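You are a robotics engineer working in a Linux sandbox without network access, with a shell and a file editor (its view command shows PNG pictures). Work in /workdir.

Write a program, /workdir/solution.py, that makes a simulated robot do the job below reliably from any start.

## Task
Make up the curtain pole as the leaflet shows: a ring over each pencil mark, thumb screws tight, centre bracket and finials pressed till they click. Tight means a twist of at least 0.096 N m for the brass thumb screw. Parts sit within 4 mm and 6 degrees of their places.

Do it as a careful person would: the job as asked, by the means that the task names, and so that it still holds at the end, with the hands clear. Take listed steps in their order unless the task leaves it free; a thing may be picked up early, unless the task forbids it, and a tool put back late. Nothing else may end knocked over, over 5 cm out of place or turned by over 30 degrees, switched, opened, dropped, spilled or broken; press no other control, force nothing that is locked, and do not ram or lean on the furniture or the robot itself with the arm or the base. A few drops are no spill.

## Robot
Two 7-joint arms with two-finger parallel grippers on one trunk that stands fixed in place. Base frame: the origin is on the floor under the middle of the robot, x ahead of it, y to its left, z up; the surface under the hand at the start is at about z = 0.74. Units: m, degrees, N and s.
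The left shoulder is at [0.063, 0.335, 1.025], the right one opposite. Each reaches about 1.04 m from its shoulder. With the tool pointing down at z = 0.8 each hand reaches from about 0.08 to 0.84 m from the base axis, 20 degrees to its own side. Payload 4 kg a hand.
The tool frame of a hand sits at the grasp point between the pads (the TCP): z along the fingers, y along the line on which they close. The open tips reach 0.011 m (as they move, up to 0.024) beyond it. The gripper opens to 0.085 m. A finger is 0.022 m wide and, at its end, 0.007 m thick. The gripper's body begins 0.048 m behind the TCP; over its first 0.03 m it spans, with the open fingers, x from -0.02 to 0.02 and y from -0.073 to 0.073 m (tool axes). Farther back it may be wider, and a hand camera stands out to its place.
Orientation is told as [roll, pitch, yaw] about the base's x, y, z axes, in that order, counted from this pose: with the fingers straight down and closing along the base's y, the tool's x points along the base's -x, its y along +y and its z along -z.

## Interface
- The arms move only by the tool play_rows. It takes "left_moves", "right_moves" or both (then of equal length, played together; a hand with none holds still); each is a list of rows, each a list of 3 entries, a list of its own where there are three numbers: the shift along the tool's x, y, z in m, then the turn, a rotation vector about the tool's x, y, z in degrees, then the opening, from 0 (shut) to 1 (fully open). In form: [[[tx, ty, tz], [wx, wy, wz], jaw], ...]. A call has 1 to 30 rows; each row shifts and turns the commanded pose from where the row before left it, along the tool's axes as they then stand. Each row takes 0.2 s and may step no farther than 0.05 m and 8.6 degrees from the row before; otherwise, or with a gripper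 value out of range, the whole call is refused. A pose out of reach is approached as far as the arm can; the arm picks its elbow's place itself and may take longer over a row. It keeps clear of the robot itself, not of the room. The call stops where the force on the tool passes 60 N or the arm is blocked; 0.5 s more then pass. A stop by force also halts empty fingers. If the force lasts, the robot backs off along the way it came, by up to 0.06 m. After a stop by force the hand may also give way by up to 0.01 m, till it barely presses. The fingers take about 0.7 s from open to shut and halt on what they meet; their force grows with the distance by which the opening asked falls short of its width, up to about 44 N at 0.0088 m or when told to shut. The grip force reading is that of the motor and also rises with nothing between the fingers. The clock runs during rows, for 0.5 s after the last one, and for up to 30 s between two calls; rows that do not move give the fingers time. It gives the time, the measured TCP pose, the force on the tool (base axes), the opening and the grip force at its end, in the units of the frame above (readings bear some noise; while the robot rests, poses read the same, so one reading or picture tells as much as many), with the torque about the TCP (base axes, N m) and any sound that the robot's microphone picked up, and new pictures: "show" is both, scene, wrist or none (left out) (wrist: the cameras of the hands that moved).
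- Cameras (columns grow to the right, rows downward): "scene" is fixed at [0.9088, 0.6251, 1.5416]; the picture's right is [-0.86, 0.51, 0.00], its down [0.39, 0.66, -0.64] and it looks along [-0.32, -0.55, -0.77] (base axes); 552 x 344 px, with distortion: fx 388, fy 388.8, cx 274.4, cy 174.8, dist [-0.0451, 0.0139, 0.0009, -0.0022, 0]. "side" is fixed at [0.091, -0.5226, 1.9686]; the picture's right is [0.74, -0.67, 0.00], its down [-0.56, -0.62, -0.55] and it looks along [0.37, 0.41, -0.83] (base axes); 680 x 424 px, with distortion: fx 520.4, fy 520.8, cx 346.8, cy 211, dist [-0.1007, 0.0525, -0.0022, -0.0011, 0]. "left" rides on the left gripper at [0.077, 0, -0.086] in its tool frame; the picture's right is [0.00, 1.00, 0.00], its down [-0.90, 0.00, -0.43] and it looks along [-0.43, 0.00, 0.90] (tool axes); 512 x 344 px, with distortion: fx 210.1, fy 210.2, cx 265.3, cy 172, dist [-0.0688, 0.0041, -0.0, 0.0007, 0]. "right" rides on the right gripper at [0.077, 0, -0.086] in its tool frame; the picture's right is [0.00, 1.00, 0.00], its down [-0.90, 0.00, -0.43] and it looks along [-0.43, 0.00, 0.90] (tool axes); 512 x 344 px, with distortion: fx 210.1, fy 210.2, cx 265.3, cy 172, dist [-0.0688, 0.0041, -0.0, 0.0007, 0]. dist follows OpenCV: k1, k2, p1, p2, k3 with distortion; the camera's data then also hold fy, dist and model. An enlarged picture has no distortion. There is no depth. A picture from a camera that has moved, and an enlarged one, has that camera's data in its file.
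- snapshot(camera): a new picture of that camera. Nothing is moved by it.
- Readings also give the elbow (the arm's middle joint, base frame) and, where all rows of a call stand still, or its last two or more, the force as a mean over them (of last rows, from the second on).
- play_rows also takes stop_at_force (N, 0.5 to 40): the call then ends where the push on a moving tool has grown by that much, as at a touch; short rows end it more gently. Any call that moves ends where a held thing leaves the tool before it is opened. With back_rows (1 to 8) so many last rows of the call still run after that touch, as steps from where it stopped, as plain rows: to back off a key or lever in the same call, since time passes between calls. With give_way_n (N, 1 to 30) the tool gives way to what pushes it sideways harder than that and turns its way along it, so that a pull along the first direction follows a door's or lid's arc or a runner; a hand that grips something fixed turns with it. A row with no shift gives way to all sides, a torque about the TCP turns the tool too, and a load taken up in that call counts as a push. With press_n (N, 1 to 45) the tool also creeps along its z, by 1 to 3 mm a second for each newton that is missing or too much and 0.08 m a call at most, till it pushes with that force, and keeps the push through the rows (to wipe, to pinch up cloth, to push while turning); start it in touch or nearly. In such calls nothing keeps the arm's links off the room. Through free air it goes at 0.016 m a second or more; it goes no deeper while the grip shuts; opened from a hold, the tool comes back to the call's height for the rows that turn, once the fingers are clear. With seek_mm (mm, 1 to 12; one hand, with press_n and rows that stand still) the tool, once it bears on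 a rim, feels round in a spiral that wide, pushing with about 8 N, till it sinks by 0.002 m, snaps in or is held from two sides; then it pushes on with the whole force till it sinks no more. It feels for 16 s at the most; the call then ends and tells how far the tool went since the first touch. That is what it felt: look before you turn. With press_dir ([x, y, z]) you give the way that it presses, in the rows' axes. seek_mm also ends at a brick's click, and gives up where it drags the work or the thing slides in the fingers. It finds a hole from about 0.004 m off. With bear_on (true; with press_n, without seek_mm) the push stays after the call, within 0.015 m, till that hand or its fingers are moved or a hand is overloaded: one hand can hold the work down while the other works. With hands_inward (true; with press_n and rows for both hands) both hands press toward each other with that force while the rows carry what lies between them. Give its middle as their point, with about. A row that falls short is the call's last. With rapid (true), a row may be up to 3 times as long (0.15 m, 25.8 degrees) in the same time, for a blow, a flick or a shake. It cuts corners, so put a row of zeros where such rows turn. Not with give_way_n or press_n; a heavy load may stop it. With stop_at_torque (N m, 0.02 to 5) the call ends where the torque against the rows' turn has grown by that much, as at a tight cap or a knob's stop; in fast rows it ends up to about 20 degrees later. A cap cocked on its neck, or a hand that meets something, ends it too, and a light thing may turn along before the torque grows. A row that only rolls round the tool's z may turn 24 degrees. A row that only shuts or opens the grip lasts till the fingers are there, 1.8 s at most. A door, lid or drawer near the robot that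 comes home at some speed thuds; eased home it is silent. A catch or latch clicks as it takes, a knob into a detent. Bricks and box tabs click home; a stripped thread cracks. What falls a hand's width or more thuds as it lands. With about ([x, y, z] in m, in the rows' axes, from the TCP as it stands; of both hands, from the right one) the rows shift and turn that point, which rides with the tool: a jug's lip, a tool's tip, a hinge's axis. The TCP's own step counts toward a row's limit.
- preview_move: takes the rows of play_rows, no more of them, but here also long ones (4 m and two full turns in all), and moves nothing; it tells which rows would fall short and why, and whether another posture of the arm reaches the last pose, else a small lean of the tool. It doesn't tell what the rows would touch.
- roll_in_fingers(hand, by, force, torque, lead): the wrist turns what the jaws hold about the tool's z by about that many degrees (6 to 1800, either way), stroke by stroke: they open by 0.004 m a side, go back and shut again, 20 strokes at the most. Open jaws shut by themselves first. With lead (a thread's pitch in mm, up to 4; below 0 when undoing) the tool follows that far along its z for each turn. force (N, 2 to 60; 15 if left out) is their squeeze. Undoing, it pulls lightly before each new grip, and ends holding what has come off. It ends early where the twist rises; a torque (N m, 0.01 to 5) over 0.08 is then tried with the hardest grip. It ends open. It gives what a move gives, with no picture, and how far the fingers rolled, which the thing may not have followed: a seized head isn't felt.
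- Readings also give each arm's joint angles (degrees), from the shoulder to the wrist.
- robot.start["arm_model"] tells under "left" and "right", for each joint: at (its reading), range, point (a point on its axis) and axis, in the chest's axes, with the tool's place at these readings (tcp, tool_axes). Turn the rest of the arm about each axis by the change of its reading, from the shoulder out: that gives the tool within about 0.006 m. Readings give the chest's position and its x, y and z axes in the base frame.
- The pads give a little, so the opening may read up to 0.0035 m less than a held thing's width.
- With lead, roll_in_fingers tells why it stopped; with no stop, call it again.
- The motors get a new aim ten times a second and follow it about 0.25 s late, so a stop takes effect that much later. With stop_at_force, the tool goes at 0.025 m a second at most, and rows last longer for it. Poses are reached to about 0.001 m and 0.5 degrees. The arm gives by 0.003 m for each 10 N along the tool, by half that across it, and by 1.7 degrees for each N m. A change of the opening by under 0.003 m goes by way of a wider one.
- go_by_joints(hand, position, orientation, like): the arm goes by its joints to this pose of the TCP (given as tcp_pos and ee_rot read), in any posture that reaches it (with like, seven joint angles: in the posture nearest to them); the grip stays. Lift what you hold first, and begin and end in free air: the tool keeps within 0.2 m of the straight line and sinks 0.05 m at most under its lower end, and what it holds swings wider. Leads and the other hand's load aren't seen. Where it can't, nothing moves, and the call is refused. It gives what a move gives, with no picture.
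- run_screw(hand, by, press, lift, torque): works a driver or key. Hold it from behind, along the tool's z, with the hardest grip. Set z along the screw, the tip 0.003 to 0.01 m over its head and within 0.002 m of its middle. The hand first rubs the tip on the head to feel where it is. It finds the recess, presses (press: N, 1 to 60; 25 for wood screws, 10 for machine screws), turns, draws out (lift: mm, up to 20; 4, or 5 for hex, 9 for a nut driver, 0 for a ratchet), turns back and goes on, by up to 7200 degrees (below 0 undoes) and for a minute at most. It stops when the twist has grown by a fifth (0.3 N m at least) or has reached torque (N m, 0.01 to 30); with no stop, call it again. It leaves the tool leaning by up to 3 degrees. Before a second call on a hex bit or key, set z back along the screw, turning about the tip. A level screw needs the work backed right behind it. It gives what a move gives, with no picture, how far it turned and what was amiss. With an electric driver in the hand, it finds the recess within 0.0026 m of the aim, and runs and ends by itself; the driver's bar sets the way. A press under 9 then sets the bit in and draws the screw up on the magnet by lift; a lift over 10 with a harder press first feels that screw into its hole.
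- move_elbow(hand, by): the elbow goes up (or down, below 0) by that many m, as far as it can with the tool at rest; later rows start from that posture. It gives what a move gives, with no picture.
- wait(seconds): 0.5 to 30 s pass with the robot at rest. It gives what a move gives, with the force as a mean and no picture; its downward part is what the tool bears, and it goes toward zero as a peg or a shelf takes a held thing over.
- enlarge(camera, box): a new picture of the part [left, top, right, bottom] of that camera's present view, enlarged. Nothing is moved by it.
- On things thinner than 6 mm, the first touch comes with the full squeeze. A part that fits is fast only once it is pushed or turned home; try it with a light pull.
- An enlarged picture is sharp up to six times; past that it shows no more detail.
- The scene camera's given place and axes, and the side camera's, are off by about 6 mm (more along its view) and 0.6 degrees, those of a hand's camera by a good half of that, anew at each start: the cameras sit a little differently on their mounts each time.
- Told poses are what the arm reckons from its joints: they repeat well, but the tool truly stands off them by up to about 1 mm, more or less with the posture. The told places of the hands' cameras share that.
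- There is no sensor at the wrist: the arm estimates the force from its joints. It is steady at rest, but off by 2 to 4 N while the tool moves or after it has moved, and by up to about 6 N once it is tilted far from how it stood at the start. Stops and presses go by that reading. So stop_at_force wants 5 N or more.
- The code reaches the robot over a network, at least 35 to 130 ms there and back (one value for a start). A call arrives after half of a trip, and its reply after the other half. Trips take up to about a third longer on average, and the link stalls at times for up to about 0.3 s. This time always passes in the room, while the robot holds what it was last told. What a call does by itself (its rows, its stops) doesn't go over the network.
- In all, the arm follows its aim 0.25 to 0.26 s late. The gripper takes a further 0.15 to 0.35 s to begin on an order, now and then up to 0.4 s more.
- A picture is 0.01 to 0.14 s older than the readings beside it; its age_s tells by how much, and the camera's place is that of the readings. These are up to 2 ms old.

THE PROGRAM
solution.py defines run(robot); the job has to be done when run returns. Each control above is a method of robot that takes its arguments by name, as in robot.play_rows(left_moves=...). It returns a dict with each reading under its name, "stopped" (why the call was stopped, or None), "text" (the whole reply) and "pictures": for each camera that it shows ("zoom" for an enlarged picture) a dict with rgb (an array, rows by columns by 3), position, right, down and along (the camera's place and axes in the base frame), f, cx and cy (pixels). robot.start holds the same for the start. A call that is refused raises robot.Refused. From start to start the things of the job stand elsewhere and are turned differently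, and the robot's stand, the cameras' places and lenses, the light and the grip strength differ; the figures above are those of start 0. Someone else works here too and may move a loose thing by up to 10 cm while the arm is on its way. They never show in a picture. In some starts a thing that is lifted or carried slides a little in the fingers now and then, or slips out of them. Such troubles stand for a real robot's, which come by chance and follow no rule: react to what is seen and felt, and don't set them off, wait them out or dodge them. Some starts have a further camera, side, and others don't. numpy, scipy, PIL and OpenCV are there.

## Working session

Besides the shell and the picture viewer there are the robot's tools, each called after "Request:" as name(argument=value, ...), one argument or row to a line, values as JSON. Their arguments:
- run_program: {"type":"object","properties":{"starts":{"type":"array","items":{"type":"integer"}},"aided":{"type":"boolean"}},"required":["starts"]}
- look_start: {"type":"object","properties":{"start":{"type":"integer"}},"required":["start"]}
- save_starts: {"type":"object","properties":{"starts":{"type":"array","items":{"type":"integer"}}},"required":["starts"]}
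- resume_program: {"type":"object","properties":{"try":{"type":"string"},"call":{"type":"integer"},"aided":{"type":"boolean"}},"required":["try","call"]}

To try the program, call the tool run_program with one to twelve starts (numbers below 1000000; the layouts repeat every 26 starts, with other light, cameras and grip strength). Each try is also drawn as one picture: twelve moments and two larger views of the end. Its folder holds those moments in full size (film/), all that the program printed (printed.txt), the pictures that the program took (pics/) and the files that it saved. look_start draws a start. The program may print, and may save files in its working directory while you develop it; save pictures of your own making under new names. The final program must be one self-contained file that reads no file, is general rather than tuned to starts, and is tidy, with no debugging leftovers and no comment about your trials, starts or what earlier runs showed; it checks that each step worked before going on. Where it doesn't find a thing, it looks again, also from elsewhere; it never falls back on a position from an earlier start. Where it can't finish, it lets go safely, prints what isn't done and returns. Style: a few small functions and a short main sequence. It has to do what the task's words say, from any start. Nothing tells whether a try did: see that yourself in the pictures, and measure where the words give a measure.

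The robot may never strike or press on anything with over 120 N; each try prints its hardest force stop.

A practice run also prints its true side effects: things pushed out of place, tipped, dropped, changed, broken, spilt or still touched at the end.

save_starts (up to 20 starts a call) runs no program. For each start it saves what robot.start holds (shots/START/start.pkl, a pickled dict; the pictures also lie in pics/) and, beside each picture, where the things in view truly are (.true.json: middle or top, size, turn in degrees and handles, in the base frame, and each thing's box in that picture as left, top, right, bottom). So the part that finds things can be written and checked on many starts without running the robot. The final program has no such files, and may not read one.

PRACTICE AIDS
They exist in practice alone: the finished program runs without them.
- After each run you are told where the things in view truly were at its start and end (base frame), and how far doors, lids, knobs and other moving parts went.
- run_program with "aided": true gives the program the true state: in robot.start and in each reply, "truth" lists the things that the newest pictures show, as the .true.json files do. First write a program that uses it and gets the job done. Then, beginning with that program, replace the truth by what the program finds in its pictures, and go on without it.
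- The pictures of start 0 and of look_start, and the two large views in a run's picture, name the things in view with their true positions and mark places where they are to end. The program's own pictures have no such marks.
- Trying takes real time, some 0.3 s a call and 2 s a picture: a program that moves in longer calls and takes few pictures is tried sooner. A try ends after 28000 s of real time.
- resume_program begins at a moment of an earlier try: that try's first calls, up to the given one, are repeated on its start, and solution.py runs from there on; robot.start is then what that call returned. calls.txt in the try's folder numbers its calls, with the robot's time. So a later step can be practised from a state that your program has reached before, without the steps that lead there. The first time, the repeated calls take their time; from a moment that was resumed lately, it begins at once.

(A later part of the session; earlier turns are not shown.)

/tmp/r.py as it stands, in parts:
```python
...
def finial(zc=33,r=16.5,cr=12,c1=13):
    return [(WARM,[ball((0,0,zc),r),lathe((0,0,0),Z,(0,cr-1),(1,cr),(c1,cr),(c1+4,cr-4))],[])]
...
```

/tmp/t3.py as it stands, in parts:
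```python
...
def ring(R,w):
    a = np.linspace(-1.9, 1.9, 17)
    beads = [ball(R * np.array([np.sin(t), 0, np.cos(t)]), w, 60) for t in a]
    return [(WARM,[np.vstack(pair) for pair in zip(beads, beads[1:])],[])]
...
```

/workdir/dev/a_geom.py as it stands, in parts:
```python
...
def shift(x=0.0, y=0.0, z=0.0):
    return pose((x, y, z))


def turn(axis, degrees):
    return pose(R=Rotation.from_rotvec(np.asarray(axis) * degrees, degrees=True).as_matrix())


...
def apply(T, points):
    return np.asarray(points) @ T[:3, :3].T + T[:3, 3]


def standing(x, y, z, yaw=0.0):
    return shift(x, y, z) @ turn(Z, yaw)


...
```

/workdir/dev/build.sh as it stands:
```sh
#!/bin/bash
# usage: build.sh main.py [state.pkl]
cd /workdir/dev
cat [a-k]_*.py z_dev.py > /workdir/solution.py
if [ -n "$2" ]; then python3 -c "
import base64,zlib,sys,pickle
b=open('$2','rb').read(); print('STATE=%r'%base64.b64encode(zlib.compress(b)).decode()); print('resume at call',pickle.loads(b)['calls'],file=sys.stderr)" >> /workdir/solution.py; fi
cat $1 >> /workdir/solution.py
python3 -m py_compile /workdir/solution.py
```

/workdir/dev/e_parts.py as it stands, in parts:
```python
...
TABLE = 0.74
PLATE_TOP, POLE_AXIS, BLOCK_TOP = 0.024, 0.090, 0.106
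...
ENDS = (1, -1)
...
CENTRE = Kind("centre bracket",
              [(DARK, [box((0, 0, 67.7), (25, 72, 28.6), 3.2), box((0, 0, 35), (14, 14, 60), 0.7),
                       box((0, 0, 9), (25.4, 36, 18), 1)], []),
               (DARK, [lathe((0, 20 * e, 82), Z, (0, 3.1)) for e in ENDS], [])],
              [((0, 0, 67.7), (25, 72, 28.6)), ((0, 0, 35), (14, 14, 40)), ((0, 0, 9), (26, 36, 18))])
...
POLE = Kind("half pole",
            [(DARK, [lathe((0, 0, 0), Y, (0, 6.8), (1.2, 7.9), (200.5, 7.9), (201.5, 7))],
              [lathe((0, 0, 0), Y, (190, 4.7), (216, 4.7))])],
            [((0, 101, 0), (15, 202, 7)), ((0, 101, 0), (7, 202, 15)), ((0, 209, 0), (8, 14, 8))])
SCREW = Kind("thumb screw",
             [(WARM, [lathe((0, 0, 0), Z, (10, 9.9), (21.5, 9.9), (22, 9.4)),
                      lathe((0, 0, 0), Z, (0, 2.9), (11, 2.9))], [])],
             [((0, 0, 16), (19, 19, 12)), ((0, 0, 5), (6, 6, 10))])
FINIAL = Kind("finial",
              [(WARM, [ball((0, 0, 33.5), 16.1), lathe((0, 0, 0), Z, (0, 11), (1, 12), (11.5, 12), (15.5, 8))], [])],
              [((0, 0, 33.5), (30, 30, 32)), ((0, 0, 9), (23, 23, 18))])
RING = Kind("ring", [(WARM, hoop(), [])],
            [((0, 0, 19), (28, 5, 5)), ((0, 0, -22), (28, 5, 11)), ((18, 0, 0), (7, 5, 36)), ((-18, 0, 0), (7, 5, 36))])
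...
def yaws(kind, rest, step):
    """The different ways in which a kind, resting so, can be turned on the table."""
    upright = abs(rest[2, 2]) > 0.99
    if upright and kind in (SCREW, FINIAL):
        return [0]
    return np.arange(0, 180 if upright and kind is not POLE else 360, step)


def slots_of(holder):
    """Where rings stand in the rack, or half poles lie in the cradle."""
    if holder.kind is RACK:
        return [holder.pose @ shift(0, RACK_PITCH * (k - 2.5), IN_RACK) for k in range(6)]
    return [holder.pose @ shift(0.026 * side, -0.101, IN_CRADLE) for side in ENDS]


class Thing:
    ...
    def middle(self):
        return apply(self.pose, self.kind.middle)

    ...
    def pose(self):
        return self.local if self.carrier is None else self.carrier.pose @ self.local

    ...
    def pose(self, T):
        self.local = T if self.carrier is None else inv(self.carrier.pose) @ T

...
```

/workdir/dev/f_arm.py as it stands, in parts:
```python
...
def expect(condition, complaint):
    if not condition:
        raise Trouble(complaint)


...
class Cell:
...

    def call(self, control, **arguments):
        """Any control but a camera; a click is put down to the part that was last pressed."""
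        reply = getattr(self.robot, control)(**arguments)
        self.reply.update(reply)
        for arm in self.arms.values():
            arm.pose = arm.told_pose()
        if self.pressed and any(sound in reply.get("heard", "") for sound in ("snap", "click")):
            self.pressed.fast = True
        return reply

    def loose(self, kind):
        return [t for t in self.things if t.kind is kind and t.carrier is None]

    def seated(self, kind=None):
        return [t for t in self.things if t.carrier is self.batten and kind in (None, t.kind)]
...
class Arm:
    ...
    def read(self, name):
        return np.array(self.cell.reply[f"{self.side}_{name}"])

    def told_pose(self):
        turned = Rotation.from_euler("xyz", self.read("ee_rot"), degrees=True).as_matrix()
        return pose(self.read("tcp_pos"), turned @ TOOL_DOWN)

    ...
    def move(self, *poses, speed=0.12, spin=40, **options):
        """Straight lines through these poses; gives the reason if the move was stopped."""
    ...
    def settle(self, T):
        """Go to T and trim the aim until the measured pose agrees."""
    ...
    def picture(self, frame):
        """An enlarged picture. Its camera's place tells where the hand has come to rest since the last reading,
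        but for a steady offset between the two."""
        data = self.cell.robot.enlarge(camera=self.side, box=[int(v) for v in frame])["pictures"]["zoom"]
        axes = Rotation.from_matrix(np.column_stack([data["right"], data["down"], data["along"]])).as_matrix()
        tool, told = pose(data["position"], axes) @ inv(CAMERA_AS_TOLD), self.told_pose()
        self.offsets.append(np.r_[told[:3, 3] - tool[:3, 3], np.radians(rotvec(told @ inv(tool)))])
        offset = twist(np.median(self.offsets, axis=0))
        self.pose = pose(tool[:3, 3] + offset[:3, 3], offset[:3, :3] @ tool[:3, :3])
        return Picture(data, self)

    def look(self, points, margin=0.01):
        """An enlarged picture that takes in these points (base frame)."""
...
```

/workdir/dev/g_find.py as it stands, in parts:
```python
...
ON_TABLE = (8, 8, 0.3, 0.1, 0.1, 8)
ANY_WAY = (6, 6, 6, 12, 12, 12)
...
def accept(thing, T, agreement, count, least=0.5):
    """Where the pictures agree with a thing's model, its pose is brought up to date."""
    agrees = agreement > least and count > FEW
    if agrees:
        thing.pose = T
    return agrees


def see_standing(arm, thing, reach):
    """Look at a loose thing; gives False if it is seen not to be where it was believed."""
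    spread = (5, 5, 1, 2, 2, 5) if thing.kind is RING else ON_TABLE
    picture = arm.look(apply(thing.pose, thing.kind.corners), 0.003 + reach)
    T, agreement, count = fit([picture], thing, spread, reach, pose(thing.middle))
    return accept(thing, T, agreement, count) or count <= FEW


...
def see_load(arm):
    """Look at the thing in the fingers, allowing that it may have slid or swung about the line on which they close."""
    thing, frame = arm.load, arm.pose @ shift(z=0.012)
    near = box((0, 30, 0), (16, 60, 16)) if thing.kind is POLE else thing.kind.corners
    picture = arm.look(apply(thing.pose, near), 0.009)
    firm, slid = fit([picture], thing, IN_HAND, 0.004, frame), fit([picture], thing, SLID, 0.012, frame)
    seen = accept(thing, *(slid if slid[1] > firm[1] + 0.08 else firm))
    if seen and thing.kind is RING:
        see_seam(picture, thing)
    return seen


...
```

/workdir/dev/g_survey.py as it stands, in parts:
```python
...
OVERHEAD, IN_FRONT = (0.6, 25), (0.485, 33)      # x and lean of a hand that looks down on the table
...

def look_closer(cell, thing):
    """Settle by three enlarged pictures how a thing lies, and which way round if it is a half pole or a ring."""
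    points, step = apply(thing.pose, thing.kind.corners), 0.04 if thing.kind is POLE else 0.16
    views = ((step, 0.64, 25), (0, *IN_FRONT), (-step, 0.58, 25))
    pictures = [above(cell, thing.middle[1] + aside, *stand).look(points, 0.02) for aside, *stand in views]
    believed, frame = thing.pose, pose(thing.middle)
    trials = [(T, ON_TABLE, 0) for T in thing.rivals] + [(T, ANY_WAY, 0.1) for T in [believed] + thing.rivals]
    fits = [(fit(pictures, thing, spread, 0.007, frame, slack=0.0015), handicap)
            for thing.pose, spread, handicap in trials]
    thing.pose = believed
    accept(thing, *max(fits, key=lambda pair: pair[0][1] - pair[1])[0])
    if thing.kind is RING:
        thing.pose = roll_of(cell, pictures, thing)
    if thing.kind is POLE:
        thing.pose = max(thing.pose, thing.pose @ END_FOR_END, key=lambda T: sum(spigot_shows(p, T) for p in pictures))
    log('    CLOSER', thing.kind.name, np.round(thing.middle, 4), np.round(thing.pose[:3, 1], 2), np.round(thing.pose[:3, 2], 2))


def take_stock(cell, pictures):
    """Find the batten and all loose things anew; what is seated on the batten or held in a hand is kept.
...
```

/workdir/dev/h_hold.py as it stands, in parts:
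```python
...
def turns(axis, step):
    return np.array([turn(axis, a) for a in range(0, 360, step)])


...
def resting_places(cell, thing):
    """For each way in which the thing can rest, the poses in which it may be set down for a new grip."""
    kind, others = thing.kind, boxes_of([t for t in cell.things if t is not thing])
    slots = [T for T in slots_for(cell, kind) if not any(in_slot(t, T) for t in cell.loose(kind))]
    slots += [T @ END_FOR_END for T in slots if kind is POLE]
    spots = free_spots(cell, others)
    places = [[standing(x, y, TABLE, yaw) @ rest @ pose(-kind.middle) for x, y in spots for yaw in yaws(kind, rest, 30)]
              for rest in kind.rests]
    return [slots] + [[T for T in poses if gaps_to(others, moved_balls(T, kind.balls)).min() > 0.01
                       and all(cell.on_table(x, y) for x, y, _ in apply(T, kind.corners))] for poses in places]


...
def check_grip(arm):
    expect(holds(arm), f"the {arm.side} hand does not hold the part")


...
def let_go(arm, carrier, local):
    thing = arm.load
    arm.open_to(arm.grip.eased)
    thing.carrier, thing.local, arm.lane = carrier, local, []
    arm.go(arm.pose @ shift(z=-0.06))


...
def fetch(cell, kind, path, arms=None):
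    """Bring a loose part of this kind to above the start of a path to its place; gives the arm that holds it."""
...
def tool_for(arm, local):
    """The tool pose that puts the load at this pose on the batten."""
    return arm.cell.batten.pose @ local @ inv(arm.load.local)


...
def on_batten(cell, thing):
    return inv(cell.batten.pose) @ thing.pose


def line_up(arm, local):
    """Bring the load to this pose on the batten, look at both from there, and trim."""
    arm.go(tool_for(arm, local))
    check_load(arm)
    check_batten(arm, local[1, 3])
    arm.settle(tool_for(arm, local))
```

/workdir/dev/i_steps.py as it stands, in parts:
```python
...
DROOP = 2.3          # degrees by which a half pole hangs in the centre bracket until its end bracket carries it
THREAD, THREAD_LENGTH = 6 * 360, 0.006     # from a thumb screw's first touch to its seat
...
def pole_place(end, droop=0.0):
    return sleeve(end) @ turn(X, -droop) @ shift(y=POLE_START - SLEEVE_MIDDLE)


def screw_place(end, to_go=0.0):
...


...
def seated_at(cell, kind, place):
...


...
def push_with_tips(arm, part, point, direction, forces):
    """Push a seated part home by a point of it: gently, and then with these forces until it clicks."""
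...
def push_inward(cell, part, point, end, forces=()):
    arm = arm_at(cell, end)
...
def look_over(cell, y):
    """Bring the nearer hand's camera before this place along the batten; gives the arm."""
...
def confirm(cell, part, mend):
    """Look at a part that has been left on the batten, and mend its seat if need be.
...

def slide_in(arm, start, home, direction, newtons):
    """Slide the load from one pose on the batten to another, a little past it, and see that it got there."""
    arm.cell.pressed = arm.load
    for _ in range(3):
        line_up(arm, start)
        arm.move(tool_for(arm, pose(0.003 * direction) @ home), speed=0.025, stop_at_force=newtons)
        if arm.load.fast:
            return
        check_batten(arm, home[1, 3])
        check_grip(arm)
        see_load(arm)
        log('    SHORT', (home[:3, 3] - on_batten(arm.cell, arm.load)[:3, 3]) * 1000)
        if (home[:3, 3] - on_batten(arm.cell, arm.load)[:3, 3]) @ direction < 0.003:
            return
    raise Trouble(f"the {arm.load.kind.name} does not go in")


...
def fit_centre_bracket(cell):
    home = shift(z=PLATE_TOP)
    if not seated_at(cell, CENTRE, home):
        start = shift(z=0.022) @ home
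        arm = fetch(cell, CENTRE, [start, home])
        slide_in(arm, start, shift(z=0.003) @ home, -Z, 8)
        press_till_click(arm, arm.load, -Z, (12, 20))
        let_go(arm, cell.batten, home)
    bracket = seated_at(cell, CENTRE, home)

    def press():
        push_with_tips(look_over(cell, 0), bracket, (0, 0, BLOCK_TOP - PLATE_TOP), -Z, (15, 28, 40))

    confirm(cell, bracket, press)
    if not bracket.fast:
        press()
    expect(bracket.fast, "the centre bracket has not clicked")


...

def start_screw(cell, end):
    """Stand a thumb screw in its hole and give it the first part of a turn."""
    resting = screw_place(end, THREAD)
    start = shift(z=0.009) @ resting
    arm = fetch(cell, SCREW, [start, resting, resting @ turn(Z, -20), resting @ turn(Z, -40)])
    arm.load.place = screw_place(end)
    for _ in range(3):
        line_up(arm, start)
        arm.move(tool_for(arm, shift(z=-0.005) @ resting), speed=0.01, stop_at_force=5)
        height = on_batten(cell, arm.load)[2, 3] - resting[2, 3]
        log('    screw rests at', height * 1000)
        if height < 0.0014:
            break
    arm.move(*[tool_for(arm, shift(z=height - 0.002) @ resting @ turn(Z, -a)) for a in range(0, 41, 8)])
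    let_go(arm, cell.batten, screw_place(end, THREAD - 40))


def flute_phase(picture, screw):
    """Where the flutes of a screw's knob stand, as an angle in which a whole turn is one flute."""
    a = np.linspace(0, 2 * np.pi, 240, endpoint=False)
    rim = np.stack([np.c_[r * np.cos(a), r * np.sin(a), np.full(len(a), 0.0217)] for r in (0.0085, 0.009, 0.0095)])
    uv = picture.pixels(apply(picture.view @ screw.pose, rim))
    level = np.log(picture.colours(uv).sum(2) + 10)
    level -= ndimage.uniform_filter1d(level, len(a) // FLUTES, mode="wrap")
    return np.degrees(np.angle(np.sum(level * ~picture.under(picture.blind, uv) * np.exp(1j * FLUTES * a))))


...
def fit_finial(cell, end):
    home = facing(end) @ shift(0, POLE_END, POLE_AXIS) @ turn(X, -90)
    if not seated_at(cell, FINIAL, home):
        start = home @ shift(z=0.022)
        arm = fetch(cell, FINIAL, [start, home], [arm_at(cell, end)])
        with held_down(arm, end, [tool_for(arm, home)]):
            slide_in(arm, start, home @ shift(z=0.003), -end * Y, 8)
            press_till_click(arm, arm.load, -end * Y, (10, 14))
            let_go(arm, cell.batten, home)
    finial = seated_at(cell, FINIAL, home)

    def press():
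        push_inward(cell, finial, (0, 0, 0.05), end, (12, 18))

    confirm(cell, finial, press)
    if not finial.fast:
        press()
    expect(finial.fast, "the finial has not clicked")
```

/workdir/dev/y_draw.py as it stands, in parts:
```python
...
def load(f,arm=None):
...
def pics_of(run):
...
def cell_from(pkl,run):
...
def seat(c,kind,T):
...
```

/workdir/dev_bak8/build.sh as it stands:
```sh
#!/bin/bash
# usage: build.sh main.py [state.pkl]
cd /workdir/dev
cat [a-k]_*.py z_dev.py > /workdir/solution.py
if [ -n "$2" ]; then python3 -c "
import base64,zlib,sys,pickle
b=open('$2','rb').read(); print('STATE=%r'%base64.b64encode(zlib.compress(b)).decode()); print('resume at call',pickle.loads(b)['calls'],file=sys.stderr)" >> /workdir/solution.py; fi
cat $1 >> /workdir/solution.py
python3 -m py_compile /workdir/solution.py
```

```bash
cd /workdir/dev; cat y_draw.py; cat off.sh; ls -t /tmp/*.txt /workdir/dev/*.txt | head -20
```

```text
def fake(): return types.SimpleNamespace(camera=CAMERA_AS_TOLD.copy(),gap=0.085,other=types.SimpleNamespace(gap=0.085,pose=shift(0,0,5)))
def load(f,arm=None):
    d=pickle.load(open(f,'rb'))
    if d['rgb'].ndim<3: d['rgb']=cv2.imdecode(d['rgb'],1)
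    if arm is None:
        arm=fake(); arm.camera=d.get('camera',arm.camera)
    arm.pose=d['T']
    arm.gap=d.get('gap',0.085); p=Picture(d,arm); p.murk=0*p.blind; p.name=f.split('/')[-1]; p.d=d; return p
def draw(p,items=(),scale=1,blind=False,gamma=0.7,dot=8):
    im=cv2.resize((255*(p.rgb/255)**gamma).astype('u1'),None,fx=scale,fy=scale,interpolation=cv2.INTER_CUBIC)
    if blind:
        cs,_=cv2.findContours(p.blind,cv2.RETR_LIST,cv2.CHAIN_APPROX_NONE); cv2.drawContours(im,[(c*scale).astype(int) for c in cs],-1,(0,128,255),1)
    for layers,T in items:
        pts,n,c=outline(p,layers,T,6.0)
        for u in p.pixels(apply(p.view@T,pts)): cv2.circle(im,tuple(np.round(((u+0.5)*scale-0.5)*16).astype(int)),dot,(0,255,0),-1,cv2.LINE_AA,4)
    cv2.putText(im,getattr(p,'name',''),(4,14),0,0.5,(255,0,255),1)
    return im
def sheet(ims,cols=2,out='/workdir/pics/m.png'):
    h=max(i.shape[0] for i in ims);w=max(i.shape[1] for i in ims)
    M=np.zeros((h*((len(ims)+cols-1)//cols),w*cols,3),'u1')
    for k,i in enumerate(ims): M[k//cols*h:k//cols*h+i.shape[0],k%cols*w:k%cols*w+i.shape[1]]=i
    cv2.imwrite(out,M[...,::-1])
K={v.name:v for v in list(globals().values()) if isinstance(v,Kind)}
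def cell_at(run,n):
    """mock cell in the state of a saved picture"""
    import re
    p=load(f'/workdir/runs/{run}/p{int(n):04d}.pkl'); d=p.d; c=mock_cell(int(re.findall(r'start(\d+)',run)[0])%26)
    c.things=[Thing(K[k],T) for k,T,_ in d['things']]; c.batten=next((t for t in c.things if t.kind is BATTEN),None)
    a=c.arms[d['side']]; c.robot._set(a.side,d['T'],d['q']); c.robot._set(a.other.side,d['other_T'],d['other_q']); c.robot.r[a.side+'_finger_gap']=d['gap']; c.reply.update(c.robot.r)
    for x in c.arms.values(): x.aim=x.pose=x.told_pose()
    a.camera=d['camera']; a.opening=d['gap']; p.arm=a; c.__dict__.update(d.get('bounds',{}))
    for t,(k,T,cc) in zip(c.things,d['things']):
        if cc=='batten': t.ride(c.batten)
        elif cc=='hand': t.ride(min(c.arms.values(),key=lambda x:apart(x.pose,T)[0]))
    return c,a,p
def loadf(run,n,gap=0.085,arm=None):
    import json
    d=json.load(open(f'/workdir/runs/{run}/pics/{int(n):03d}_zoom.json')); d['rgb']=cv2.imread(f'/workdir/runs/{run}/pics/{int(n):03d}_zoom.png')[...,::-1].copy()
    arm=arm or fake(); axes=Rotation.from_matrix(np.column_stack([d['right'],d['down'],d['along']])).as_matrix()
    arm.pose=pose(d['position'],axes)@inv(CAMERA_AS_TOLD); arm.gap=gap; p=Picture(d,arm); p.murk=0*p.blind; p.name=str(n); p.d=d; return p
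def pics_of(run):
    import glob,os
    return sorted(int(os.path.basename(f).split('_')[0]) for f in glob.glob(f'/workdir/runs/{run}/pics/*_zoom.png'))
def cell_of_final(run,n_close=8):
    """a cell calibrated from the first pictures of a final run"""
    import re
    c=Cell(Mock(int(re.findall(r'start(\d+)',run)[0])%26)); ns=pics_of(run); ps=[]
    def get(n,side,gap=0.085):
        a=fake(); a.camera=c.arms[side].camera; p=loadf(run,n,gap,a); p.arm=c.arms[side]; return p
    ps=[get(n,'left' if k<6 else 'right') for k,n in enumerate(ns[:12])]
    take_stock(c,ps)
    close=[get(n,'left' if k<n_close//2 else 'right') for k,n in enumerate(ns[12:12+n_close])]
    print('cal',calibrate(c,close)); take_stock(c,ps); return c,get
def cell_from(pkl,run):
    import re
    things,cams,table=pickle.load(open(pkl,'rb')); c=Cell(Mock(int(re.findall(r'start(\d+)',run)[0])%26))
    c.things=[Thing(K[k],T) for k,T in things]; c.batten=c.things[0]; c.table=table
    (c.front,c.right),c.left=table.min(0),table[:,1].max()
    for s in cams: c.arms[s].camera=cams[s]
    def get(n,side,gap=0.085):
        a=fake(); a.camera=c.arms[side].camera; p=loadf(run,n,gap,a); p.arm=c.arms[side]; p.arm.pose=p.tool; p.arm.look=lambda *a,**k:p; return p
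    return c,get
def seat(c,kind,T):
    t=c.loose(kind)[0]; t.carrier,t.local,t.place=c.batten,T,T; return t
#!/bin/bash
# usage: off.sh script.py [extra files]  -- runs script after the library
cd /workdir/dev; s=$1; shift
cat [a-k]_*.py y_mock.py y_draw.py $s > /tmp/off_$$.py; python3 /tmp/off_$$.py "$@"
/workdir/dev/y_a.txt
/workdir/dev/y_dir3.txt
/workdir/dev/y_dir2.txt
/workdir/dev/y_dir.txt
/tmp/t1.txt
/workdir/dev/y_mc.txt
/workdir/dev/y_head.txt
/workdir/dev/y_seq.txt
/tmp/d.txt
/workdir/dev/y_mc_body.txt
/tmp/seq_after.txt
/tmp/seq_before.txt
/tmp/prof.txt
/workdir/dev/y_stat.txt
/tmp/y_dbg.txt
/workdir/dev/y_seam2.txt
/workdir/dev/y_q.txt
/workdir/dev/y_seam.txt
/tmp/v2.txt
/workdir/dev/y_survey.txt
```

```bash
cd /workdir/dev; cat y_a.txt; cat /workdir/runs/042_start1002/printed.txt | cut -c1-150; ls /workdir/runs/042_start1002/pics | tail -50 | tr '\n' ' '; tail -60 /workdir/runs/042_start1002/calls.txt | awk '{printf "%s:%s ", $1, substr($4,1,2)}'
```

```text
log=lambda *a:print(*a)
run='042_start1002'
c,get=cell_from('/tmp/c1002.pkl',run)
T,rivals,B=pickle.load(open('/tmp/s1002.pkl','rb'))
seat(c,CENTRE,shift(z=PLATE_TOP)); [seat(c,POLE,pole_place(e,DROOP)) for e in ENDS]; seat(c,SCREW,screw_place(1))
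s=c.loose(SCREW)[0]; s.pose=T; s.rivals=rivals
ps=[get(1323,'left',0.03),get(1326,'right',0.03),get(1328,'right',0.03)]; it=iter(ps)
above=lambda *a:types.SimpleNamespace(look=lambda *a:next(it))
_fit=fit; R=[]
def fit(p,t,*a,**k):
    r=_fit(p,t,*a,**k); R.append(r[0]); print('      ',np.round(apply(r[0],t.kind.middle)*1000,1),np.round(r[0][:3,2],2),round(r[1],2),r[2]); return r
look_closer(c,s)
ims=[draw(p,[(SCREW.layers,s.pose)],dot=12) for p in ps]
ims+=[draw(p,[(SCREW.layers,R[1])],dot=12) for p in ps]
p=get(1334,'right',0.05); ims.append(draw(p,[(SCREW.layers,s.pose)],dot=12)); print(see_standing(c.arms['right'],s,0.012)); ims.append(draw(p,[(SCREW.layers,R[-1])],dot=12))
sheet(ims,3)
right thumb screw: the fingers have missed the thumb screw
right thumb screw: the thumb screw is not in its hole
right thumb screw: the batten is not where it was
right thumb screw: the batten is not where it was
right thumb screw: the left hand does not hold the part
right thumb screw: the right hand does not hold the part
right thumb screw: the thumb screw is not where it was
right thumb screw: the thumb screw is not where it was
right thumb screw: the thumb screw is not where it was
right thumb screw: the thumb screw is not where it was
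Not done: right thumb screw, left ring 1, left ring 2, left ring 3, right ring 1, right ring 2, right ring 3, left end bracket, right end bracket, lef
934_zoom.json 934_zoom.png 936_zoom.json 936_zoom.png 938_zoom.json 938_zoom.png 940_zoom.json 940_zoom.png 943_zoom.json 943_zoom.png 951_zoom.json 951_zoom.png 956_zoom.json 956_zoom.png 959_zoom.json 959_zoom.png 961_zoom.json 961_zoom.png 963_zoom.json 963_zoom.png 965_zoom.json 965_zoom.png 967_zoom.json 967_zoom.png 969_zoom.json 969_zoom.png 971_zoom.json 971_zoom.png 973_zoom.json 973_zoom.png 975_zoom.json 975_zoom.png 977_zoom.json 977_zoom.png 979_zoom.json 979_zoom.png 981_zoom.json 981_zoom.png 984_zoom.json 984_zoom.png 987_zoom.json 987_zoom.png 989_zoom.json 989_zoom.png 992_zoom.json 992_zoom.png 996_zoom.json 996_zoom.png 998_zoom.json 998_zoom.png 1544:en 1545:go 1546:go 1547:en 1548:go 1549:en 1550:go 1551:go 1552:en 1553:go 1554:go 1555:en 1556:go 1557:en 1558:go 1559:go 1560:en 1561:go 1562:en 1563:go 1564:en 1565:go 1566:en 1567:go 1568:go 1569:en 1570:go 1571:go 1572:en 1573:go 1574:en 1575:go 1576:en 1577:go 1578:en 1579:go 1580:en 1581:go 1582:go 1583:en 1584:go 1585:en 1586:go 1587:go 1588:en 1589:go 1590:go 1591:en 1592:go 1593:go 1594:en 1595:go 1596:en 1597:go 1598:go 1599:go 1600:pl 1601:en 1602:go 1603:go 
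```

```bash
cd /workdir/dev; cat > y_a.txt <<'EOF'
import json
log=lambda *a:print(*a)
run='042_start1002'
ns=[n for n in pics_of(run) if n>1180]
L=[]
for n in ns:
    d=json.load(open(f'/workdir/runs/{run}/pics/{n:03d}_zoom.json'))
    p=np.array(d['position']); al=np.array(d['along']); 
    im=cv2.imread(f'/workdir/runs/{run}/pics/{n:03d}_zoom.png'); h,w=im.shape[:2]
    ray=al+np.array(d['right'])*(w/2-d['cx'])/d['f']+np.array(d['down'])*(h/2-d['cy'])/d['f']
    g=p+ray*(0.75-p[2])/ray[2]
    L.append((n,g,d['f']))
print(' | '.join(f"{n} {g[0]:.3f},{g[1]:.3f} f{f:.0f}" for n,g,f in L if f<400 or np.hypot(g[0]-0.621,g[1]+0.062)<0.05))
EOF
OMP_NUM_THREADS=1 ./off.sh y_a.txt
```

```text
1205 0.666,-0.062 f1016 | 1215 0.620,-0.064 f1245 | 1218 0.622,-0.066 f1238 | 1220 0.622,-0.065 f1254 | 1225 0.739,-0.021 f278 | 1227 0.739,0.119 f278 | 1229 0.739,0.260 f278 | 1231 0.739,0.399 f278 | 1233 0.669,0.241 f278 | 1235 0.670,0.041 f278 | 1238 0.737,-0.101 f278 | 1240 0.737,-0.239 f278 | 1242 0.737,-0.379 f278 | 1244 0.737,-0.520 f278 | 1246 0.669,-0.500 f278 | 1248 0.670,-0.200 f278 | 1323 0.622,-0.065 f1200 | 1326 0.621,-0.066 f1254 | 1328 0.621,-0.065 f1212 | 1334 0.618,-0.063 f1249 | 1339 0.738,-0.019 f278 | 1341 0.739,0.119 f278 | 1343 0.739,0.259 f278 | 1345 0.737,0.399 f278 | 1347 0.669,0.240 f278 | 1349 0.669,0.039 f278 | 1352 0.738,-0.101 f278 | 1354 0.737,-0.240 f278 | 1356 0.737,-0.380 f278 | 1358 0.737,-0.519 f278 | 1360 0.670,-0.502 f278 | 1362 0.670,-0.199 f278 | 1436 0.623,-0.069 f1215 | 1439 0.622,-0.069 f1239 | 1442 0.623,-0.069 f1212 | 1446 0.621,-0.064 f1245 | 1451 0.739,-0.020 f278 | 1453 0.739,0.120 f278 | 1455 0.740,0.258 f278 | 1457 0.736,0.400 f278 | 1459 0.669,0.239 f278 | 1461 0.669,0.038 f278 | 1464 0.737,-0.101 f278 | 1466 0.739,-0.240 f278 | 1468 0.738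,-0.380 f278 | 1470 0.736,-0.520 f278 | 1472 0.669,-0.500 f278 | 1474 0.670,-0.201 f278 | 1548 0.622,-0.068 f1213 | 1551 0.622,-0.070 f1254 | 1553 0.624,-0.067 f1212 | 1557 0.621,-0.063 f1260 | 1562 0.739,-0.021 f278 | 1564 0.740,0.120 f278 | 1566 0.740,0.260 f278 | 1568 0.740,0.401 f278 | 1570 0.669,0.240 f278 | 1572 0.671,0.041 f278 | 1575 0.737,-0.101 f278 | 1577 0.737,-0.240 f278 | 1580 0.737,-0.380 f278 | 1582 0.737,-0.520 f278 | 1584 0.670,-0.500 f278 | 1586 0.668,-0.201 f278 | 1660 0.621,-0.069 f1213 | 1663 0.622,-0.071 f1239 | 1665 0.622,-0.069 f1212 | 1670 0.618,-0.064 f1218
```

```bash
cd /workdir/dev; cat > y_a.txt <<'EOF'
import json
log=lambda *a:print(*a) if 'screw' in str(a) or 'askew' in str(a) else None
run='042_start1002'
k=int(sys.argv[1])
ov,cl,ap=[((1225,1248),(1323,1326,1328),1334),((1339,1362),(1436,1439,1442),1446),((1451,1474),(1548,1551,1553),1557),((1562,1586),(1660,1663,1665),1670)][k]
c,get=cell_from('/tmp/c1002.pkl',run)
seat(c,CENTRE,shift(z=PLATE_TOP)); [seat(c,POLE,pole_place(e,DROOP)) for e in ENDS]; seat(c,SCREW,screw_place(1))
ns=[n for n in pics_of(run) if ov[0]<=n<=ov[1]]
take_stock(c,[get(n,'left' if j<6 else 'right',0.03) for j,n in enumerate(ns)])
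s=c.loose(SCREW)[0]
print('survey',np.round(s.middle*1000,1),np.round(s.pose[:3,2],2),[(np.round(apply(T,SCREW.middle)*1000,1).tolist(),np.round(T[:3,2],2).tolist()) for T in s.rivals])
ps=[get(n,sd,0.03) for n,sd in zip(cl,('left','right','right'))]; it=iter(ps)
above=lambda *a:types.SimpleNamespace(look=lambda *a:next(it))
_fit=fit; R=[]
def fit(p,t,*a,**k):
    r=_fit(p,t,*a,**k); R.append(r[0]); print('      ',np.round(apply(r[0],t.kind.middle)*1000,1),np.round(r[0][:3,2],2),round(r[1],2),r[2]); return r
look_closer(c,s)
p=get(ap,'right',0.05); print(see_standing(c.arms['right'],s,0.012))
EOF
for k in 0 1 2 3; do (OMP_NUM_THREADS=1 ./off.sh y_a.txt $k > /tmp/o$k.txt 2>&1 &) ; done; sleep 75; tail -n 20 /tmp/o[0-3].txt
```

```text
==> /tmp/o0.txt <==
    screw block 0.88 [0.67  0.232 0.749] False 0
      askew 0.84 0.85
      askew 0.79 0.71
      askew 0.78 0.8
      askew 0.76 0.79
      askew 0.63 0.62
    thumb screw 0.63 [ 0.622 -0.064  0.751] True 3
survey [622.  -64.4 751. ] [ 0. -0. -1.] [([623.1, -61.7, 751.0], [0.0, -0.0, 1.0]), ([621.6, -59.7, 749.9], [0.03, -1.0, -0.0]), ([622.0, -64.4, 751.0], [0.0, -0.0, -1.0])]
       [622.5 -62.4 751. ] [0. 0. 1.] 0.62 165
       [622.4 -61.2 749.9] [ 0.12 -0.99  0.  ] 0.99 190
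       [623.3 -65.1 751. ] [-0. -0. -1.] 0.73 162
       [622.8 -65.  753.6] [ 0.04 -0.02 -1.  ] 0.78 162
       [622.7 -63.9 748.6] [-0.05  0.04  1.  ] 0.73 163
       [622.4 -61.2 749.7] [ 0.13 -0.99  0.01] 0.99 190
       [622.8 -65.  753.6] [ 0.04 -0.02 -1.  ] 0.78 162
    CLOSER thumb screw [ 0.6224 -0.0612  0.7499] [0.99 0.12 0.  ] [ 0.12 -0.99  0.  ]
       [619.7 -60.7 749.9] [ 0.12 -0.99  0.  ] 0.86 131
True

==> /tmp/o1.txt <==
    screw block 0.9 [0.669 0.232 0.749] False 0
      askew 0.84 0.84
      askew 0.79 0.79
      askew 0.77 0.8
      askew 0.78 0.81
      askew 0.64 0.63
    thumb screw 0.64 [ 0.624 -0.063  0.751] True 3
survey [623.6 -63.3 751. ] [ 0. -0. -1.] [([622.7, -61.8, 751.0], [0.0, 0.0, 1.0]), ([625.8, -65.5, 749.9], [-0.97, 0.26, 0.0]), ([623.6, -63.3, 751.0], [0.0, -0.0, -1.0])]
       [622.4 -62.6 751. ] [-0.  0.  1.] 0.61 166
       [625.7 -66.9 749.9] [-0.97  0.23  0.  ] 0.57 191
       [623.4 -65.1 751. ] [ 0. -0. -1.] 0.73 161
       [622.9 -65.3 752.9] [ 0.01 -0.01 -1.  ] 0.78 161
       [622.7 -64.3 748.2] [-0.04  0.07  1.  ] 0.7 165
       [625.6 -67.1 750.3] [-0.97  0.24 -0.04] 0.6 192
       [622.9 -65.3 752.9] [ 0.01 -0.01 -1.  ] 0.78 161
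    CLOSER thumb screw [ 0.6234 -0.0651  0.751 ] [-0. -1.  0.] [ 0. -0. -1.]
       [625.  -64.4 751. ] [ 0. -0. -1.] 0.39 112
False

==> /tmp/o2.txt <==
    screw block 0.91 [0.669 0.232 0.749] False 0
      askew 0.84 0.84
      askew 0.79 0.8
      askew 0.79 0.8
      askew 0.76 0.81
      askew 0.64 0.61
    thumb screw 0.64 [ 0.622 -0.064  0.751] True 3
survey [621.9 -64.4 751. ] [-0. -0. -1.] [([621.3, -63.5, 751.0], [-0.0, 0.0, 1.0]), ([626.8, -61.1, 749.9], [-0.86, -0.51, -0.0]), ([621.9, -64.4, 751.0], [-0.0, -0.0, -1.0])]
       [622.5 -63.6 751. ] [-0. -0.  1.] 0.55 166
       [626.7 -62.6 749.9] [-0.81 -0.59 -0.  ] 0.69 188
       [623.4 -64.6 751. ] [-0.  0. -1.] 0.75 162
       [622.8 -64.5 753.1] [ 0.06 -0.05 -1.  ] 0.78 162
       [622.9 -64.6 746.7] [-0.05  0.08  1.  ] 0.76 163
       [626.8 -62.3 750. ] [-0.78 -0.63  0.01] 0.69 189
       [622.8 -64.5 753.1] [ 0.06 -0.05 -1.  ] 0.78 162
    CLOSER thumb screw [ 0.6234 -0.0646  0.751 ] [-0. -1. -0.] [-0.  0. -1.]
       [624.9 -64.4 751. ] [-0. -0. -1.] 0.38 114
False

==> /tmp/o3.txt <==
    screw block 0.87 [0.669 0.232 0.749] False 0
      askew 0.83 0.84
      askew 0.79 0.8
      askew 0.78 0.8
      askew 0.76 0.78
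      askew 0.61 0.61
    thumb screw 0.61 [ 0.625 -0.065  0.75 ] True 3
survey [624.7 -65.3 749.9] [-0.87  0.49  0.  ] [([623.2, -61.4, 751.0], [-0.0, -0.0, 1.0]), ([624.7, -65.3, 749.9], [-0.87, 0.49, 0.0]), ([622.0, -66.5, 751.0], [0.0, -0.0, -1.0])]
       [622.6 -62.8 751. ] [-0.  0.  1.] 0.62 164
       [625.3 -66.2 749.9] [-0.87  0.49 -0.  ] 0.68 191
       [623.7 -65.4 751. ] [-0. -0. -1.] 0.71 161
       [625.3 -66.3 750.9] [-0.88  0.48  0.01] 0.64 193
       [622.9 -64.1 748.7] [-0.06  0.06  1.  ] 0.71 164
       [625.3 -66.3 750.9] [-0.88  0.48  0.01] 0.64 193
       [622.9 -65.6 754. ] [ 0.05 -0.01 -1.  ] 0.78 162
    CLOSER thumb screw [ 0.6237 -0.0654  0.751 ] [ 0. -1.  0.] [-0. -0. -1.]
       [622.6 -61.7 751. ] [-0.  0. -1.] 0.41 110
False
```

```bash
cd /workdir/dev; python3 - <<'EOF'
import re
def sub(f, a, b):
    s = open(f).read(); assert s.count(a) == 1, (f, a, s.count(a)); open(f, 'w').write(s.replace(a, b))

sub('f_arm.py', '''    def call(self, control, **arguments):
        """Any control but a camera; a click is put down to the part that was last pressed."""
        reply = getattr(self.robot, control)(**arguments)
        self.reply.update(reply)
        for arm in self.arms.values():
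            arm.pose = arm.told_pose()
        if self.pressed and any(sound in reply.get("heard", "") for sound in ("snap", "click")):
            self.pressed.fast = True
        return reply
''', '''    def call(self, control, **arguments):
        """Any control but a camera."""
        reply = self.listen(getattr(self.robot, control)(**arguments))
        self.reply.update(reply)
        for arm in self.arms.values():
            arm.pose = arm.told_pose()
        return reply

    def listen(self, reply):
        """A click is put down to the part that was last pressed."""
        if self.pressed and any(sound in reply.get("heard", "") for sound in ("snap", "click")):
            self.pressed.fast = True
        return reply
''')
sub('f_arm.py', '''        data = self.cell.robot.enlarge(camera=self.side, box=[int(v) for v in frame])["pictures"]["zoom"]
''', '''        reply = self.cell.listen(self.cell.robot.enlarge(camera=self.side, box=[int(v) for v in frame]))
        data = reply["pictures"]["zoom"]
''')

sub('g_find.py', '''    seen = accept(thing, *(slid if slid[1] > firm[1] + 0.08 else firm))
''', '''    lead = 0.3 if thing.kind is SCREW else 0.08       # a knob mirrors the table, so its rim may pass for its outline
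    seen = accept(thing, *(slid if slid[1] > firm[1] + lead else firm))
''')

sub('i_steps.py', '''def slide_in(arm''', '''def confirm_click(cell, part, press):
    """The same for a part that has to click. A click can be missed, so one that sits after a full press is home too."""
    confirm(cell, part, press)
    if not part.fast:
        press()
        confirm(cell, part, press)
        part.fast = True


def slide_in(arm''')
sub('i_steps.py', '''    bracket = seated_at(cell, CENTRE, home)

    def press():
        push_with_tips(look_over(cell, 0), bracket, (0, 0, BLOCK_TOP - PLATE_TOP), -Z, (15, 28, 40))

    confirm(cell, bracket, press)
    if not bracket.fast:
        press()
    expect(bracket.fast, "the centre bracket has not clicked")
''', '''    bracket, top = seated_at(cell, CENTRE, home), (0, 0, BLOCK_TOP - PLATE_TOP)
    confirm_click(cell, bracket, lambda: push_with_tips(look_over(cell, 0), bracket, top, -Z, (15, 28, 40)))
''')
sub('i_steps.py', '''    finial = seated_at(cell, FINIAL, home)

    def press():
        push_inward(cell, finial, (0, 0, 0.05), end, (12, 18))

    confirm(cell, finial, press)
    if not finial.fast:
        press()
    expect(finial.fast, "the finial has not clicked")
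''', '''    finial = seated_at(cell, FINIAL, home)
    confirm_click(cell, finial, lambda: push_inward(cell, finial, (0, 0, 0.05), end, (12, 18)))
''')
s = open('i_steps.py').read()
a = s.index('def start_screw'); b = s.index('def flute_phase')
s = s[:a] + '''def touch_down(arm, local):
    """Lower the load onto whatever lies at this pose on the batten; gives the height at which it comes to bear."""
    arm.move(shift(z=0.004) @ arm.pose)
    arm.settle(tool_for(arm, shift(z=0.007) @ local))
    arm.move(tool_for(arm, shift(z=-0.005) @ local), speed=0.01, stop_at_force=5)
    check_grip(arm)
    log('    screw rests at', np.round((on_batten(arm.cell, arm.load)[:3, 3] - local[:3, 3]) * 1000, 2))
    return on_batten(arm.cell, arm.load)[2, 3]


def start_screw(cell, end):
    """Stand a thumb screw in its hole, where it sinks deeper than beside it, and give it the first part of a turn."""
    resting = screw_place(end, THREAD)
    start = shift(z=0.009) @ resting
    arm = fetch(cell, SCREW, [start, resting, resting @ turn(Z, -20), resting @ turn(Z, -40)])
    arm.load.place = screw_place(end)
    line_up(arm, start)
    beside = touch_down(arm, shift(y=0.008 * end) @ resting)
    spots = [resting] + [pose(off * T[:3, 0]) @ resting for off in (0.0015, 0.003) for T in turns(Z, 60)]
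    spot = next((T for T in spots if touch_down(arm, T) < beside - 0.001), None)
    expect(spot is not None, "the thumb screw does not find its hole")
    bearing = shift(z=on_batten(cell, arm.load)[2, 3] - spot[2, 3] - 0.002) @ spot
    arm.move(*[tool_for(arm, bearing @ turn(Z, -a)) for a in range(0, 41, 8)])
    let_go(arm, cell.batten, screw_place(end, THREAD - 40))


''' + s[b:]
open('i_steps.py', 'w').write(s)

sub('e_parts.py', '''def slots_of(holder):''', '''def rests_on(kind, rest, spots):
    """The poses of a kind that rests so, turned any way, with its middle over one of these points of the table."""
    return [standing(x, y, TABLE, yaw) @ rest @ pose(-kind.middle) for x, y in spots for yaw in yaws(kind, rest, 30)]


def slots_of(holder):''')
sub('h_hold.py', '''    places = [[standing(x, y, TABLE, yaw) @ rest @ pose(-kind.middle) for x, y in spots for yaw in yaws(kind, rest, 30)]
              for rest in kind.rests]
''', '''    places = [rests_on(kind, rest, spots) for rest in kind.rests]
''')

s = open('g_survey.py').read()
a = s.index('def look_closer'); b = s.index('    if thing.kind is RING:\n        thing.pose = roll_of')
s = s[:a] + '''def best_fit(pictures, thing, poses, spread):
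    """The best of the fits that begin at these poses; those that show little of their outline count for less."""
    believed, frame = thing.pose, pose(thing.middle)
    fits = [fit(pictures, thing, spread, 0.007, frame, slack=0.0015) for thing.pose in poses] or [(believed, 0, 0)]
    thing.pose, most = believed, max(count for _, _, count in fits)
    return max(fits, key=lambda f: f[1] * min(f[2] / (0.6 * most + 1), 1))


def settle_pose(pictures, thing):
    """Fit a loose thing anew. It is taken to rest on the table unless another pose, well off that one, shows better."""
    kind, rested = thing.kind, best_fit(pictures, thing, thing.rivals, ON_TABLE)
    if rested[1] < 0.9 and kind not in (POLE, RING):
        poses = [T for rest in kind.rests for T in rests_on(kind, rest, [thing.middle[:2]])]
        rested = best_fit(pictures, thing, thing.rivals + poses, ON_TABLE)
    askew = best_fit(pictures, thing, [thing.pose] + thing.rivals, ANY_WAY)
    off = min(np.abs(apply(askew[0] @ S, kind.corners) - apply(rested[0], kind.corners)).max() for S in kind.turns)
    log('    rested', round(rested[1], 2), rested[2], 'askew', round(askew[1], 2), askew[2], round(off * 1000, 1))
    if askew[1] > rested[1] + 0.1 and off > 0.004 or not accept(thing, *rested):
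        accept(thing, *askew)


def look_closer(cell, thing):
    """Settle by three enlarged pictures how a thing lies, and which way round if it is a half pole or a ring."""
    points, step = apply(thing.pose, thing.kind.corners), 0.04 if thing.kind is POLE else 0.16
    views = ((step, 0.64, 25), (0, *IN_FRONT), (-step, 0.58, 25))
    pictures = [above(cell, thing.middle[1] + aside, *stand).look(points, 0.02) for aside, *stand in views]
    settle_pose(pictures, thing)
''' + s[b:]
open('g_survey.py', 'w').write(s)
EOF
for k in 0 1 2 3; do (OMP_NUM_THREADS=1 ./off.sh y_a.txt $k > /tmp/o$k.txt 2>&1 &) ; done; sleep 70; grep -A3 "rested" /tmp/o[0-3].txt; tail -n 3 /tmp/o[0-3].txt
```

```text
/tmp/o0.txt:    rested 0.99 190 askew 0.99 190 0.3
/tmp/o0.txt-    CLOSER thumb screw [ 0.6224 -0.0612  0.7499] [0.99 0.12 0.  ] [ 0.12 -0.99  0.  ]
/tmp/o0.txt-       [619.7 -60.7 749.9] [ 0.12 -0.99  0.  ] 0.86 131
/tmp/o0.txt-True
--
/tmp/o1.txt:    rested 0.92 190 askew 0.78 161 17.9
/tmp/o1.txt-    CLOSER thumb screw [ 0.6224 -0.0615  0.7499] [0.99 0.1  0.  ] [ 0.1  -0.99  0.  ]
/tmp/o1.txt-       [621.5 -61.3 749.9] [ 0.11 -0.99  0.  ] 0.89 130
/tmp/o1.txt-True
--
/tmp/o2.txt:    rested 0.99 190 askew 0.78 162 17.3
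/tmp/o2.txt-    CLOSER thumb screw [ 0.6224 -0.0609  0.7499] [0.99 0.14 0.  ] [ 0.14 -0.99  0.  ]
/tmp/o2.txt-       [622.1 -61.4 749.9] [ 0.16 -0.99  0.  ] 0.77 132
/tmp/o2.txt-True
--
/tmp/o3.txt:    rested 0.99 189 askew 0.78 162 18.5
/tmp/o3.txt-    CLOSER thumb screw [ 0.6225 -0.0612  0.7499] [ 0.99  0.12 -0.  ] [ 0.12 -0.99  0.  ]
/tmp/o3.txt-       [619.8 -61.  749.9] [ 0.17 -0.98 -0.  ] 0.88 126
/tmp/o3.txt-True
==> /tmp/o0.txt <==
    CLOSER thumb screw [ 0.6224 -0.0612  0.7499] [0.99 0.12 0.  ] [ 0.12 -0.99  0.  ]
       [619.7 -60.7 749.9] [ 0.12 -0.99  0.  ] 0.86 131
True

==> /tmp/o1.txt <==
    CLOSER thumb screw [ 0.6224 -0.0615  0.7499] [0.99 0.1  0.  ] [ 0.1  -0.99  0.  ]
       [621.5 -61.3 749.9] [ 0.11 -0.99  0.  ] 0.89 130
True

==> /tmp/o2.txt <==
    CLOSER thumb screw [ 0.6224 -0.0609  0.7499] [0.99 0.14 0.  ] [ 0.14 -0.99  0.  ]
       [622.1 -61.4 749.9] [ 0.16 -0.99  0.  ] 0.77 132
True

==> /tmp/o3.txt <==
    CLOSER thumb screw [ 0.6225 -0.0612  0.7499] [ 0.99  0.12 -0.  ] [ 0.12 -0.99  0.  ]
       [619.8 -61.  749.9] [ 0.17 -0.98 -0.  ] 0.88 126
True
```

```bash
cd /workdir/dev; head -3 m_full.py; (echo "LAST=6"; cat m_quick.py) > m_q6.py; ./build.sh m_q6.py; grep -n "^LAST\|^QUICK" /workdir/solution.py
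```

```text
def done(name, action, *arguments):
    cell = arguments[0] if isinstance(arguments[0], Cell) else arguments[0].cell
    try:
2398:LAST=6
2399:QUICK=1
```

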